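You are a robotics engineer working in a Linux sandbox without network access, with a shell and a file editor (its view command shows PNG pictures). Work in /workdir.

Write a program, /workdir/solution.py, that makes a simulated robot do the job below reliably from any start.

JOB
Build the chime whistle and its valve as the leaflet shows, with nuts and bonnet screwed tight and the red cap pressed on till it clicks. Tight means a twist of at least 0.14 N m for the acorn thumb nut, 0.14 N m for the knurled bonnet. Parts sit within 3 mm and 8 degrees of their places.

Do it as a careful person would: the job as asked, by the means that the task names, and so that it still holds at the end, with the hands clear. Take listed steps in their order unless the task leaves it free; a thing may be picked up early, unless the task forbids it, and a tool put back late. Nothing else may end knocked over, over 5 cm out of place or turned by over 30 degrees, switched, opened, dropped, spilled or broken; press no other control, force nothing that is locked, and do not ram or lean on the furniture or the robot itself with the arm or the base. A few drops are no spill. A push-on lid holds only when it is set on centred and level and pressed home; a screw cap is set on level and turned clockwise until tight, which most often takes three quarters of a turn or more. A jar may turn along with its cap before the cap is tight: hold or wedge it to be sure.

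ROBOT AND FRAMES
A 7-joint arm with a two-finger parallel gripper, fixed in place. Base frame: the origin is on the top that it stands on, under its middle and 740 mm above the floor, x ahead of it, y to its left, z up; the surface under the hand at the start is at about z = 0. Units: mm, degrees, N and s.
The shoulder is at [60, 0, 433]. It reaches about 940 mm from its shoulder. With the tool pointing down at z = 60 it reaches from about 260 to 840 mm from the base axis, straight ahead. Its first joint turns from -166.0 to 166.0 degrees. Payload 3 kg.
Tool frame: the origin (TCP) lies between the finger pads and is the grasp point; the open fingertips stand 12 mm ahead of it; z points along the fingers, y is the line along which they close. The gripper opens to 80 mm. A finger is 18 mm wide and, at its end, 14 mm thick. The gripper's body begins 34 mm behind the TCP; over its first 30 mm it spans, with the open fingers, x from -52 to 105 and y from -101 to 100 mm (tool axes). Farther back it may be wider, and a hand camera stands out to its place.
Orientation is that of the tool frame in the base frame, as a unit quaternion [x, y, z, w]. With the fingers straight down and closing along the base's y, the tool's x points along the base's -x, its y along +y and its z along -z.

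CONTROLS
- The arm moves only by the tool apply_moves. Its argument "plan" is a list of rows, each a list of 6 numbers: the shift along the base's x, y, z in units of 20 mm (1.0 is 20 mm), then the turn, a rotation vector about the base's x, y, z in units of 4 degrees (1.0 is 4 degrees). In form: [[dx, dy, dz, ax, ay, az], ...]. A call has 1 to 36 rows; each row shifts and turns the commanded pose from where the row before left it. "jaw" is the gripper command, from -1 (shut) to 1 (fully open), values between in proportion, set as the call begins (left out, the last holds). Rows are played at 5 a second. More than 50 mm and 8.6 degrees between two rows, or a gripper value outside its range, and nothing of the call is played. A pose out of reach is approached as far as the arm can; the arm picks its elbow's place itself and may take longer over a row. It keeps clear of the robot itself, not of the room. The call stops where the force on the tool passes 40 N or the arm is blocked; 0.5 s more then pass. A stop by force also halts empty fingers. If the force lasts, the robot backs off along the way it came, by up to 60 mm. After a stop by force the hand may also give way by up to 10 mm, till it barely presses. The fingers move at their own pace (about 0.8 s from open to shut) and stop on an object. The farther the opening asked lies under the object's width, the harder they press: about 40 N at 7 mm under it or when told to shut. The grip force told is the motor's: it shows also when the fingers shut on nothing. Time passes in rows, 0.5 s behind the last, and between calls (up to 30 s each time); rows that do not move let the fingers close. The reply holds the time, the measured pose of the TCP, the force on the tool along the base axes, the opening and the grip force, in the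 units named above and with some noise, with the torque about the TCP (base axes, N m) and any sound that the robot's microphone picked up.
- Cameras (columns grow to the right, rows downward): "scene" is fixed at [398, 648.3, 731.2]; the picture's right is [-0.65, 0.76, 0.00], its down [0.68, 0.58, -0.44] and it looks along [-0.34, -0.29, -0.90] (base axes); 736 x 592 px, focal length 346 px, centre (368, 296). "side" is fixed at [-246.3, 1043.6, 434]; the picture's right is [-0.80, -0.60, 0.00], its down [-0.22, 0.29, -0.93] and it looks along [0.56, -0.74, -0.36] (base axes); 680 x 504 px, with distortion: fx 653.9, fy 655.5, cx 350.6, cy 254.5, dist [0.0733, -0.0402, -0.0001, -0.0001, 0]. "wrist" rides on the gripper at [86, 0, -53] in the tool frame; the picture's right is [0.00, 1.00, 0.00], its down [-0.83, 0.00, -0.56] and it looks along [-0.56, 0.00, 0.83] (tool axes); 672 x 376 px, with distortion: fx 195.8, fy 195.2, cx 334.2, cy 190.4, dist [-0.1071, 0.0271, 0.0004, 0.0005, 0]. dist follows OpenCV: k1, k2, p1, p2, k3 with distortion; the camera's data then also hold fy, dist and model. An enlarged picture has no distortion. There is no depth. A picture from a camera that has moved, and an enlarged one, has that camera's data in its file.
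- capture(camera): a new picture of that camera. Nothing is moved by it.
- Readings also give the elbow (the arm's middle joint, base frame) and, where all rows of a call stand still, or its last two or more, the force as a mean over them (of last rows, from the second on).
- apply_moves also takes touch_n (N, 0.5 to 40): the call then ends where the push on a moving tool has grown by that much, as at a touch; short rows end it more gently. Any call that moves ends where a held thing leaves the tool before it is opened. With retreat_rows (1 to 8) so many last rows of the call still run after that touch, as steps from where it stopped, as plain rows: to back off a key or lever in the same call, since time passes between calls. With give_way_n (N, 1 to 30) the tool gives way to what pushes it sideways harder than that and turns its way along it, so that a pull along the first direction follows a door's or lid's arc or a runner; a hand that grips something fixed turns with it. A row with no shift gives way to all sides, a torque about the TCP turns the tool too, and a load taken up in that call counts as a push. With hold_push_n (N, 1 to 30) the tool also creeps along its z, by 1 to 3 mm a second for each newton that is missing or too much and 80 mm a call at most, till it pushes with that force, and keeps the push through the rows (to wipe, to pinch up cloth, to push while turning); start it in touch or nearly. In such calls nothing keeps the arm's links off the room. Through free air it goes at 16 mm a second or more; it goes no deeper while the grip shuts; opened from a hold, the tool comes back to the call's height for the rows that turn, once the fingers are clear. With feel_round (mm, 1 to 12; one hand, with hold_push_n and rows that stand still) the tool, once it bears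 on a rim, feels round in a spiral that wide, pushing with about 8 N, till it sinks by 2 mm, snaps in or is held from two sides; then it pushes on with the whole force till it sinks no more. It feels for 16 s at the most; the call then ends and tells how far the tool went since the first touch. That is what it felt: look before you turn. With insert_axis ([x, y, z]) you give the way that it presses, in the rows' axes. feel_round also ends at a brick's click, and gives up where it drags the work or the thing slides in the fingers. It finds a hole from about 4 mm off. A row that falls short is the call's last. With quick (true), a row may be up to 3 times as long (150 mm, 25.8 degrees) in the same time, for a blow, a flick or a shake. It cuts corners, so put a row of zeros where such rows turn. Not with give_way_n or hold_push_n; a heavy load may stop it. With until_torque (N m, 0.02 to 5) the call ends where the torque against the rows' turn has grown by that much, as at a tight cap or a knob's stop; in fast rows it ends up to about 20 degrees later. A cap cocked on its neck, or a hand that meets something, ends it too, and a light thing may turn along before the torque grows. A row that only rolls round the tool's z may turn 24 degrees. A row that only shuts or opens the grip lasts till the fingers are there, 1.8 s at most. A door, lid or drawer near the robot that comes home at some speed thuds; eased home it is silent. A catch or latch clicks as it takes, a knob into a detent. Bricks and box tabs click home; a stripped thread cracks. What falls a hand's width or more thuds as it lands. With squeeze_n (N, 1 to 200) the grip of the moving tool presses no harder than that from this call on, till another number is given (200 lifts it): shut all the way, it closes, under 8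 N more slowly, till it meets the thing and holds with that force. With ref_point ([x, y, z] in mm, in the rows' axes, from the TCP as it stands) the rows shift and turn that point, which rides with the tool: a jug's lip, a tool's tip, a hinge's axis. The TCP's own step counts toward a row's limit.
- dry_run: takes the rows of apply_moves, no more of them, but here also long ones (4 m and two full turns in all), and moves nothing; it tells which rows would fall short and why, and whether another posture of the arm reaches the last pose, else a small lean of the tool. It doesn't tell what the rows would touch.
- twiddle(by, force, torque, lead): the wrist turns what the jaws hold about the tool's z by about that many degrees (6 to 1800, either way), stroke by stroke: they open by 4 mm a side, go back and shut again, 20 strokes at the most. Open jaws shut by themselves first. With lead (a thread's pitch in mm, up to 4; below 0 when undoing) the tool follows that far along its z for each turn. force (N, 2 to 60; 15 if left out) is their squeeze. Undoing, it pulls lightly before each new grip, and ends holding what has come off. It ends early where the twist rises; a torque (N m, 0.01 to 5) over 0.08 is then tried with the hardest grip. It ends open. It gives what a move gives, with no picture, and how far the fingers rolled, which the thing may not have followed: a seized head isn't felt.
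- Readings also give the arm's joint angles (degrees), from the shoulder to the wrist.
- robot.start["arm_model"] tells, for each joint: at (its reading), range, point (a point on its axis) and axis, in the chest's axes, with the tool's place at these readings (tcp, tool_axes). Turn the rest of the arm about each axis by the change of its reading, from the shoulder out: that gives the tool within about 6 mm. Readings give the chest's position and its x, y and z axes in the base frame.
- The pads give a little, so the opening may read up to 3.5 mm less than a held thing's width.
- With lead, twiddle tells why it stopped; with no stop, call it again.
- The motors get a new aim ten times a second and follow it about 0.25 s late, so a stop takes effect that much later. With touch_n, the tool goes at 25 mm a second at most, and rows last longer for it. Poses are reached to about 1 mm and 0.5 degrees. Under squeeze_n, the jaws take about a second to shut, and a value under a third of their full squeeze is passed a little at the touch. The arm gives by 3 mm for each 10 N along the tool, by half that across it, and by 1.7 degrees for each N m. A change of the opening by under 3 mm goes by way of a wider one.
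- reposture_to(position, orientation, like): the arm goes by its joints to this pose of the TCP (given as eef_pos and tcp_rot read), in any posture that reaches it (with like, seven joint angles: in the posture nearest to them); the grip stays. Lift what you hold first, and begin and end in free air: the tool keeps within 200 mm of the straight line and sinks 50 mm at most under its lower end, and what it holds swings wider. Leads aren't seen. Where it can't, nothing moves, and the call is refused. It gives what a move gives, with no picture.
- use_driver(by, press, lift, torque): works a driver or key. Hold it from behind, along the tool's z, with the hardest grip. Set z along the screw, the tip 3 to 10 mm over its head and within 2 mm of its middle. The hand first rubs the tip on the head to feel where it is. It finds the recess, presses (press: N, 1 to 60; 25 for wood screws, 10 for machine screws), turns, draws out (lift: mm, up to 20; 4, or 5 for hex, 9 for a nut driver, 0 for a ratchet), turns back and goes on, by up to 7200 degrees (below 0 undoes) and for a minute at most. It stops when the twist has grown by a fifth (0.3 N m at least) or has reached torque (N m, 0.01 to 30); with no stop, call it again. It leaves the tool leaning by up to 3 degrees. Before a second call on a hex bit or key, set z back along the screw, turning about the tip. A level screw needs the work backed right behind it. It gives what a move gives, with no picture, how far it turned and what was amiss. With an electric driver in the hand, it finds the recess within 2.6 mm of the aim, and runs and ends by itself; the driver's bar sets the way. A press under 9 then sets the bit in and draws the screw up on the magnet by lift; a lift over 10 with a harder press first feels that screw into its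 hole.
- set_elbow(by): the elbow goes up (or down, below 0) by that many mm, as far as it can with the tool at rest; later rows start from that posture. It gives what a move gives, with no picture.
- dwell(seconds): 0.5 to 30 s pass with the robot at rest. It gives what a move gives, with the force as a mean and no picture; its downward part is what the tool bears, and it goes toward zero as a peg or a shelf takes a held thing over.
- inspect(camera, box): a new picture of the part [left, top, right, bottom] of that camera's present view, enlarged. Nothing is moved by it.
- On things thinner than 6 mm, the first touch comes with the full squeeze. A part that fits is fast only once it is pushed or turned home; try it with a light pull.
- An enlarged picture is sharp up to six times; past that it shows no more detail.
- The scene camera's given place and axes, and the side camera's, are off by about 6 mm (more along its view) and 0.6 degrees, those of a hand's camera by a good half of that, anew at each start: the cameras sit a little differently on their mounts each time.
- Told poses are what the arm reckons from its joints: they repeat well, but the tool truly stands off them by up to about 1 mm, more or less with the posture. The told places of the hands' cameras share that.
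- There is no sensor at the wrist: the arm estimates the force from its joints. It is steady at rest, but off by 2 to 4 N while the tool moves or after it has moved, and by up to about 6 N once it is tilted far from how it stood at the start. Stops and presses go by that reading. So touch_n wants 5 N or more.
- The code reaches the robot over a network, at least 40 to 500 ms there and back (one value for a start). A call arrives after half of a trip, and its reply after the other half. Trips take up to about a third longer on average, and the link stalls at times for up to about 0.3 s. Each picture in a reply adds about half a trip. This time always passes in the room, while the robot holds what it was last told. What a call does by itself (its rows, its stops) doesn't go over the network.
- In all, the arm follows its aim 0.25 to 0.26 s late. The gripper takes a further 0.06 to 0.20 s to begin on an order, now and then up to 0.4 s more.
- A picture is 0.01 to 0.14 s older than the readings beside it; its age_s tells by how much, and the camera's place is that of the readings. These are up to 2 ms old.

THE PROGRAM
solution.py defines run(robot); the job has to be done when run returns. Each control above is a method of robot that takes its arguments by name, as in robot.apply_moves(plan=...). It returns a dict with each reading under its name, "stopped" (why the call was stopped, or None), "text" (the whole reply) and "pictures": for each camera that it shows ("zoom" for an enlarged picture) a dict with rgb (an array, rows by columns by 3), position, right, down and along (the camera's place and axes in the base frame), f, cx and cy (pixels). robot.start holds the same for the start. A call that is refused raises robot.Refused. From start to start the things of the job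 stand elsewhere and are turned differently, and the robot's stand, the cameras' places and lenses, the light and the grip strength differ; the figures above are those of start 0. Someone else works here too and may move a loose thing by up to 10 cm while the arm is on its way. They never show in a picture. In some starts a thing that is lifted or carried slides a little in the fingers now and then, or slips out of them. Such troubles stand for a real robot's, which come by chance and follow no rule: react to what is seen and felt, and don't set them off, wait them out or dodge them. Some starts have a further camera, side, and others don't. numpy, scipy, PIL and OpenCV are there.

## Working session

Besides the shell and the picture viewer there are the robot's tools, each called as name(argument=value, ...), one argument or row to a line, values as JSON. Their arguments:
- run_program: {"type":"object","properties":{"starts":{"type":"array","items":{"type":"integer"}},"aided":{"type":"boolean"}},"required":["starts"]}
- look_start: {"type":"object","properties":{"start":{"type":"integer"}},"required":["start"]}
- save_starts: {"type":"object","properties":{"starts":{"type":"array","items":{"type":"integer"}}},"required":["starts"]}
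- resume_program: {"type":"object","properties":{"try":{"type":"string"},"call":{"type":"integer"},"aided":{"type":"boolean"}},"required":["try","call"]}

Start 0 reads:
time: 0.0
eef_pos: [114.9, 457.7, 257.8]
tcp_rot: [0.0, 1.0, 0.0, 0.0]
force: [0.0, 0.0, 0.0]
wrist_torque: [0.0, 0.0, 0.0]
opening: 80.1
grasp_force: 0.2
joint angles: [82.1, 2.7, 1.0, 144.8, -0.1, 32.5, 83.2]
elbow: [72.0, 97.0, 745.1]
chest position: [-0.1, -0.2, 433.1]
chest axes: [[1.0, 0.0, 0.0], [0.0, 1.0, 0.0], [0.0, 0.0, 1.0]]
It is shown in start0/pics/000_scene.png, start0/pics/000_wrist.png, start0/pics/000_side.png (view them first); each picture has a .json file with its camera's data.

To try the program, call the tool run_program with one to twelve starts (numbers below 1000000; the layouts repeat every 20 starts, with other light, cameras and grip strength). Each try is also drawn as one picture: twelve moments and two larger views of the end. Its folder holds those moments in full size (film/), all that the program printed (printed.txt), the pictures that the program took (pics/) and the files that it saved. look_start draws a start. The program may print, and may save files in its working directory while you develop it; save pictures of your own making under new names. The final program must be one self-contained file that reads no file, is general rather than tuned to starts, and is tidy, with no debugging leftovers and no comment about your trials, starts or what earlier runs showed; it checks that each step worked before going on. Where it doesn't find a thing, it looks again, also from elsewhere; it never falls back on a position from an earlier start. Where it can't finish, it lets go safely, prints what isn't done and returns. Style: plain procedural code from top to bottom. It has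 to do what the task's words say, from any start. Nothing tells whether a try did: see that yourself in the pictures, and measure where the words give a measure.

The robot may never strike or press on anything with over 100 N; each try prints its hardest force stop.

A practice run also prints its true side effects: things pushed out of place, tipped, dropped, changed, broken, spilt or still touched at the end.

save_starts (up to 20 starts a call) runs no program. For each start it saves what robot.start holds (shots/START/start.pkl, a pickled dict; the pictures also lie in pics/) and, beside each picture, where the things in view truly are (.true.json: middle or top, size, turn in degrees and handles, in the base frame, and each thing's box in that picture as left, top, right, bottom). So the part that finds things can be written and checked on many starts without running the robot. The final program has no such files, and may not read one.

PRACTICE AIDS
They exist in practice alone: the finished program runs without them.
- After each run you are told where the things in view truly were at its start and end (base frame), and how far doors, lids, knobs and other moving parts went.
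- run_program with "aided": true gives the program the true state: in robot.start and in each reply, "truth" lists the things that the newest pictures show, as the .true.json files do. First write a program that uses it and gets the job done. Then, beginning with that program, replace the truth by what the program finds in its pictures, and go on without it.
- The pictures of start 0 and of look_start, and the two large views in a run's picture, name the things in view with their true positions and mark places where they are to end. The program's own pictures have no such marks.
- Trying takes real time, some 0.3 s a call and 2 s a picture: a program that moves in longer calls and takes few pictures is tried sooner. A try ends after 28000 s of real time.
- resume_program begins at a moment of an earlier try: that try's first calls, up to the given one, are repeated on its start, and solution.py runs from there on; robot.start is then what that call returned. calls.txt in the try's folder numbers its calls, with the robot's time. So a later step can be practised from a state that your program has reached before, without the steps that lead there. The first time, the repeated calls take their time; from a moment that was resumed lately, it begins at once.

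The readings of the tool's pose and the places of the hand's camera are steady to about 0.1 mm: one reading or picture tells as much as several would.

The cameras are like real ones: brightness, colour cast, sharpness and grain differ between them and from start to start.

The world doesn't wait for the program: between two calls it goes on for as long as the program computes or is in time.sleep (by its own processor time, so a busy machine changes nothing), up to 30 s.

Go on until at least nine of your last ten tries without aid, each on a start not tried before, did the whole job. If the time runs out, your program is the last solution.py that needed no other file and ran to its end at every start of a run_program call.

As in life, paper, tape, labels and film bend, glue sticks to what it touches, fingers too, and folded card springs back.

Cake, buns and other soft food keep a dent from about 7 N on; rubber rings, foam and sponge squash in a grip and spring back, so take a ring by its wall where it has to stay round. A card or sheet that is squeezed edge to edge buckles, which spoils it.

```bash
cd /workdir; ls -laR . | head -60; for f in start0/pics/*.json; do echo $f; cat $f; echo; done; nproc; free -g; python3 -V
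```

```text
.:
total 16
drwxr-xr-x  4 agent agent 4096 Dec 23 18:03 .
drwxr-xr-x 22 root  root  4096 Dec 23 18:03 ..
drwxr-xr-x  2 agent agent 4096 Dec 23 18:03 pics
drwxr-xr-x  3 agent agent 4096 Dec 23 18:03 start0

./pics:
total 8
drwxr-xr-x 2 agent agent 4096 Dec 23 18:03 .
drwxr-xr-x 4 agent agent 4096 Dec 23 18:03 ..

./start0:
total 12
drwxr-xr-x 3 agent agent 4096 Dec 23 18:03 .
drwxr-xr-x 4 agent agent 4096 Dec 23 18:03 ..
drwxr-xr-x 2 agent agent 4096 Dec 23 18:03 pics

./start0/pics:
total 1520
drwxr-xr-x 2 agent agent   4096 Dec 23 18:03 .
drwxr-xr-x 3 agent agent   4096 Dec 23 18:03 ..
-rw-r--r-- 1 agent agent    195 Jan  1  1970 000_scene.json
-rw-r--r-- 1 agent agent 696870 Jan  1  1970 000_scene.png
-rw-r--r-- 1 agent agent    278 Jan  1  1970 000_side.json
-rw-r--r-- 1 agent agent 498675 Jan  1  1970 000_side.png
-rw-r--r-- 1 agent agent    271 Jan  1  1970 000_wrist.json
-rw-r--r-- 1 agent agent 335762 Jan  1  1970 000_wrist.png
start0/pics/000_scene.json
{"position": [398.0, 648.3, 731.2], "right": [-0.6495, 0.7603, 0.0], "down": [0.6811, 0.5818, -0.4445], "along": [-0.3379, -0.2887, -0.8958], "f": 346.2, "cx": 368.0, "cy": 296.0, "age_s": 0.137}
start0/pics/000_side.json
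{"position": [-246.3, 1043.6, 434.0], "right": [-0.7969, -0.6041, 0.0], "down": [-0.2179, 0.2875, -0.9327], "along": [0.5634, -0.7433, -0.3608], "f": 653.9, "cx": 350.6, "cy": 254.5, "fy": 655.5, "dist": [0.0733, -0.0402, -0.0001, -0.0001, 0], "model": "radial", "age_s": 0.106}
start0/pics/000_wrist.json
{"position": [29.3, 457.5, 311.4], "right": [0.0015, 1.0, -0.0006], "down": [0.8268, -0.0008, 0.5625], "along": [0.5625, -0.0013, -0.8268], "f": 195.8, "cx": 334.2, "cy": 190.4, "fy": 195.2, "dist": [-0.1071, 0.0271, 0.0004, 0.0005, 0], "model": "radial", "age_s": 0.116}
2
               total        used        free      shared  buff/cache   available
Mem:               3           0           3           0           0           3
Swap:              0           0           0
Python 3.13.15
```

View /workdir/start0/pics/000_scene.png

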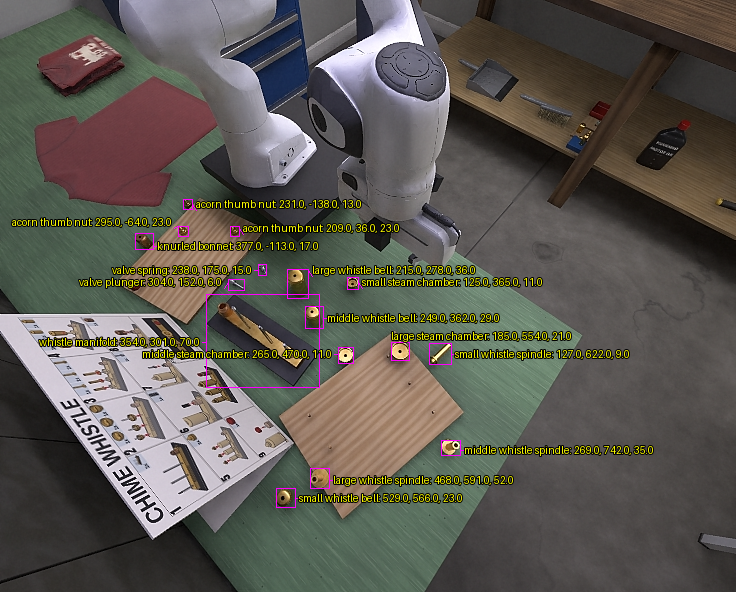

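View /workdir/start0/pics/000_wrist.png

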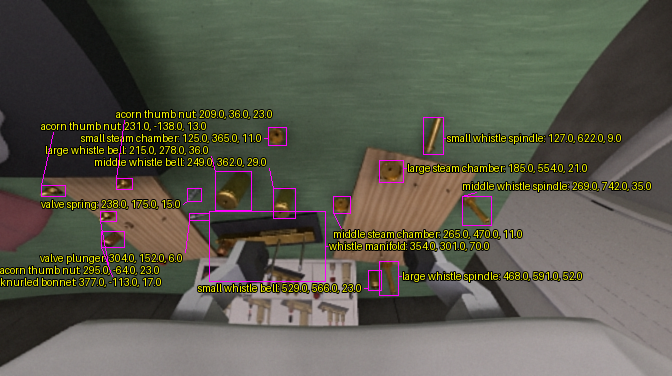

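View /workdir/start0/pics/000_side.png

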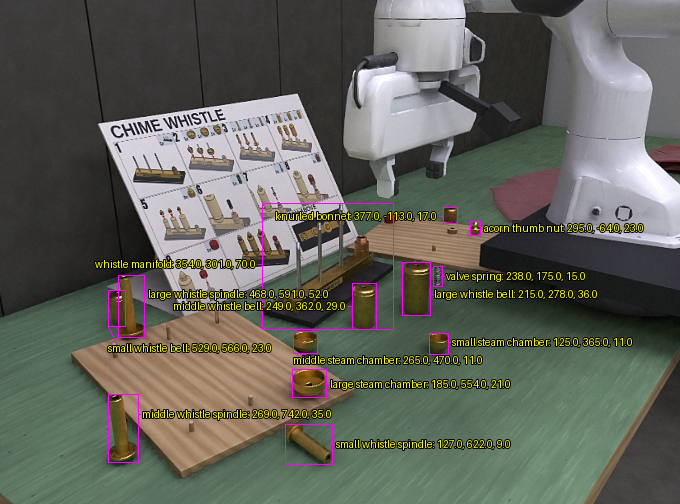

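save_starts(
  starts=[0,1,2,3,4,5,6,7,8,9,10,11,12,13,14,15,16,17,18,19],
)

```text
shots/0: start.pkl, pics/000_scene.true.json, pics/000_wrist.true.json, pics/000_side.true.json
shots/1: start.pkl, pics/000_scene.true.json, pics/000_wrist.true.json, pics/000_side.true.json
shots/2: start.pkl, pics/000_scene.true.json, pics/000_wrist.true.json, pics/000_side.true.json
shots/3: start.pkl, pics/000_scene.true.json, pics/000_wrist.true.json, pics/000_side.true.json
shots/4: start.pkl, pics/000_scene.true.json, pics/000_wrist.true.json, pics/000_side.true.json
shots/5: start.pkl, pics/000_scene.true.json, pics/000_wrist.true.json, pics/000_side.true.json
shots/6: start.pkl, pics/000_scene.true.json, pics/000_wrist.true.json, pics/000_side.true.json
shots/7: start.pkl, pics/000_scene.true.json, pics/000_wrist.true.json, pics/000_side.true.json
shots/8: start.pkl, pics/000_scene.true.json, pics/000_wrist.true.json, pics/000_side.true.json
shots/9: start.pkl, pics/000_scene.true.json, pics/000_wrist.true.json, pics/000_side.true.json
shots/10: start.pkl, pics/000_scene.true.json, pics/000_wrist.true.json, pics/000_side.true.json
shots/11: start.pkl, pics/000_scene.true.json, pics/000_wrist.true.json, pics/000_side.true.json
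shots/12: start.pkl, pics/000_scene.true.json, pics/000_wrist.true.json, pics/000_side.true.json
shots/13: start.pkl, pics/000_scene.true.json, pics/000_wrist.true.json, pics/000_side.true.json
shots/14: start.pkl, pics/000_scene.true.json, pics/000_wrist.true.json, pics/000_side.true.json
shots/15: start.pkl, pics/000_scene.true.json, pics/000_wrist.true.json, pics/000_side.true.json
shots/16: start.pkl, pics/000_scene.true.json, pics/000_wrist.true.json, pics/000_side.true.json
shots/17: start.pkl, pics/000_scene.true.json, pics/000_wrist.true.json, pics/000_side.true.json
shots/18: start.pkl, pics/000_scene.true.json, pics/000_wrist.true.json, pics/000_side.true.json
shots/19: start.pkl, pics/000_scene.true.json, pics/000_wrist.true.json, pics/000_side.true.json
```

```bash
cd /workdir; ls shots/0 shots/0/pics; cat shots/0/pics/000_scene.true.json; echo; python3 -c "
import pickle
d=pickle.load(open('shots/0/start.pkl','rb'))
for k,v in d.items():
    if k=='pictures':
        for c,p in v.items(): print(c,{a:(b if a!='rgb' else b.shape) for a,b in p.items()})
    else: print(k,v)
"; pip list 2>/dev/null
```

```text
shots/0:
pics
start.pkl

shots/0/pics:
000_scene.json
000_scene.png
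000_scene.true.json
000_side.json
000_side.png
000_side.true.json
000_wrist.json
000_wrist.png
000_wrist.true.json
{"time_s": 0.0, "things": [{"name": "whistle manifold", "centre": [354.0, 301.0, 70.0], "size": [250.0, 90.0, 140.0], "yaw": -83.0, "tilt": 0, "foot_top_z": [0.0, 140.0], "box": [206, 294, 319, 387]}, {"name": "small steam chamber", "centre": [125.0, 365.0, 11.0], "size": [26.0, 26.0, 21.0], "yaw": 69.0, "tilt": 0, "foot_top_z": [0.0, 21.0], "box": [347, 277, 358, 289]}, {"name": "small whistle spindle", "centre": [127.0, 622.0, 9.0], "size": [21.0, 21.0, 57.0], "yaw": 82.0, "tilt": 94, "foot_top_z": [-6.0, 23.0], "box": [429, 343, 451, 364]}, {"name": "small whistle bell", "centre": [529.0, 566.0, 23.0], "size": [26.0, 26.0, 45.0], "yaw": 33.0, "tilt": 0, "foot_top_z": [0.0, 45.0], "box": [276, 488, 295, 507]}, {"name": "middle steam chamber", "centre": [265.0, 470.0, 11.0], "size": [32.0, 32.0, 21.0], "yaw": 145.0, "tilt": 0, "foot_top_z": [0.0, 21.0], "box": [338, 347, 353, 363]}, {"name": "middle whistle spindle", "centre": [269.0, 742.0, 35.0], "size": [27.0, 27.0, 70.0], "yaw": 119.0, "tilt": 0, "foot_top_z": [0.0, 70.0], "box": [441, 440, 460, 455]}, {"name": "middle whistle bell", "centre": [249.0, 362.0, 29.0], "size": [32.0, 32.0, 58.0], "yaw": -115.0, "tilt": 0, "foot_top_z": [0.0, 58.0], "box": [305, 306, 323, 328]}, {"name": "large steam chamber", "centre": [185.0, 554.0, 21.0], "size": [38.0, 38.0, 21.0], "yaw": 106.0, "tilt": 0, "foot_top_z": [10.0, 31.0], "box": [391, 342, 409, 360]}, {"name": "large whistle spindle", "centre": [468.0, 591.0, 52.0], "size": [33.0, 33.0, 84.0], "yaw": 167.0, "tilt": 0, "foot_top_z": [10.0, 94.0], "box": [310, 468, 329, 488]}, {"name": "large whistle bell", "centre": [215.0, 278.0, 36.0], "size": [38.0, 38.0, 72.0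], "yaw": -34.0, "tilt": 0, "foot_top_z": [0.0, 72.0], "box": [287, 269, 308, 298]}, {"name": "valve spring", "centre": [238.0, 175.0, 15.0], "size": [12.0, 11.0, 30.0], "yaw": 52.0, "tilt": 0, "foot_top_z": [0.0, 30.0], "box": [258, 264, 266, 275]}, {"name": "valve plunger", "centre": [304.0, 152.0, 6.0], "size": [13.0, 13.0, 44.0], "yaw": -159.0, "tilt": 97, "foot_top_z": [-6.0, 17.0], "box": [228, 279, 244, 290]}, {"name": "acorn thumb nut", "centre": [295.0, -64.0, 23.0], "size": [20.0, 20.0, 25.0], "yaw": -150.0, "tilt": 0, "foot_top_z": [10.0, 35.0], "box": [178, 226, 188, 236]}, {"name": "acorn thumb nut", "centre": [231.0, -138.0, 13.0], "size": [20.0, 20.0, 25.0], "yaw": -129.0, "tilt": 0, "foot_top_z": [0.0, 25.0], "box": [183, 199, 192, 209]}, {"name": "acorn thumb nut", "centre": [209.0, 36.0, 23.0], "size": [20.0, 20.0, 25.0], "yaw": 102.0, "tilt": 0, "foot_top_z": [10.0, 35.0], "box": [230, 226, 239, 236]}, {"name": "knurled bonnet", "centre": [377.0, -113.0, 17.0], "size": [26.0, 26.0, 33.0], "yaw": -97.0, "tilt": 0, "foot_top_z": [0.0, 33.0], "box": [135, 233, 153, 249]}]}
stopped None
text time: 0.0
eef_pos: [114.9, 457.7, 257.8]
tcp_rot: [0.0, 1.0, 0.0, 0.0]
force: [0.0, 0.0, 0.0]
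wrist_torque: [0.0, 0.0, 0.0]
opening: 80.1
grasp_force: 0.2
joint angles: [82.1, 2.7, 1.0, 144.8, -0.1, 32.5, 83.2]
elbow: [72.0, 97.0, 745.1]
chest position: [-0.1, -0.2, 433.1]
chest axes: [[1.0, 0.0, 0.0], [0.0, 1.0, 0.0], [0.0, 0.0, 1.0]]
time 0.0
eef_pos [114.9, 457.7, 257.8]
tcp_rot [0.0, 1.0, 0.0, 0.0]
force [0.0, 0.0, 0.0]
wrist_torque [0.0, 0.0, 0.0]
opening 80.1
grasp_force 0.2
joint angles [82.1, 2.7, 1.0, 144.8, -0.1, 32.5, 83.2]
elbow [72.0, 97.0, 745.1]
chest position [-0.1, -0.2, 433.1]
chest axes [[1.0, 0.0, 0.0], [0.0, 1.0, 0.0], [0.0, 0.0, 1.0]]
scene {'position': array([398. , 648.3, 731.2]), 'right': array([-0.6495,  0.7603,  0.    ]), 'down': array([ 0.6811,  0.5818, -0.4445]), 'along': array([-0.3379, -0.2887, -0.8958]), 'f': 346.2, 'cx': 368.0, 'cy': 296.0, 'age_s': 0.137, 'rgb': (592, 736, 3)}
wrist {'position': array([ 29.3, 457.5, 311.4]), 'right': array([ 1.5e-03,  1.0e+00, -6.0e-04]), 'down': array([ 8.268e-01, -8.000e-04,  5.625e-01]), 'along': array([ 0.5625, -0.0013, -0.8268]), 'f': 195.8, 'cx': 334.2, 'cy': 190.4, 'fy': 195.2, 'dist': array([-0.1071,  0.0271,  0.0004,  0.0005,  0.    ]), 'model': 'radial', 'age_s': 0.116, 'rgb': (376, 672, 3)}
side {'position': array([-246.3, 1043.6,  434. ]), 'right': array([-0.7969, -0.6041,  0.    ]), 'down': array([-0.2179,  0.2875, -0.9327]), 'along': array([ 0.5634, -0.7433, -0.3608]), 'f': 653.9, 'cx': 350.6, 'cy': 254.5, 'fy': 655.5, 'dist': array([ 0.0733, -0.0402, -0.0001, -0.0001,  0.    ]), 'model': 'radial', 'age_s': 0.106, 'rgb': (504, 680, 3)}
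arm_model {'at': [82.15, 2.73, 0.99, 144.83, -0.08, 32.46, 83.23], 'range': [[-164.0, 164.0], [-99.0, 99.0], [-164.0, 164.0], [6.0, 174.0], [-164.0, 164.0], [-33.0, 179.0], [-209.0, 119.0]], 'point': [[60.0, 0.0, 0.0], [60.0, 0.0, 0.0], [62.1, 14.9, 315.7], [71.9, 96.7, 311.8], [104.6, 370.4, 32.0], [104.6, 370.4, 32.0], [115.0, 457.8, -75.1]], 'axis': [[0.0, 0.0, 1.0], [-0.9906, 0.1367, 0.0], [0.0065, 0.0471, 0.9989], [-0.9928, 0.1195, 0.0008], [0.0634, 0.5328, -0.8439], [-0.993, 0.1183, 0.0001], [-0.0001, -0.0003, -1.0]], 'slides': [False, False, False, False, False, False, False], 'tcp': [115.0, 457.7, -175.1], 'tool_axes': [[-1.0, 0.0005, 0.0001], [0.0005, 1.0, -0.0003], [-0.0001, -0.0003, -1.0]]}
```

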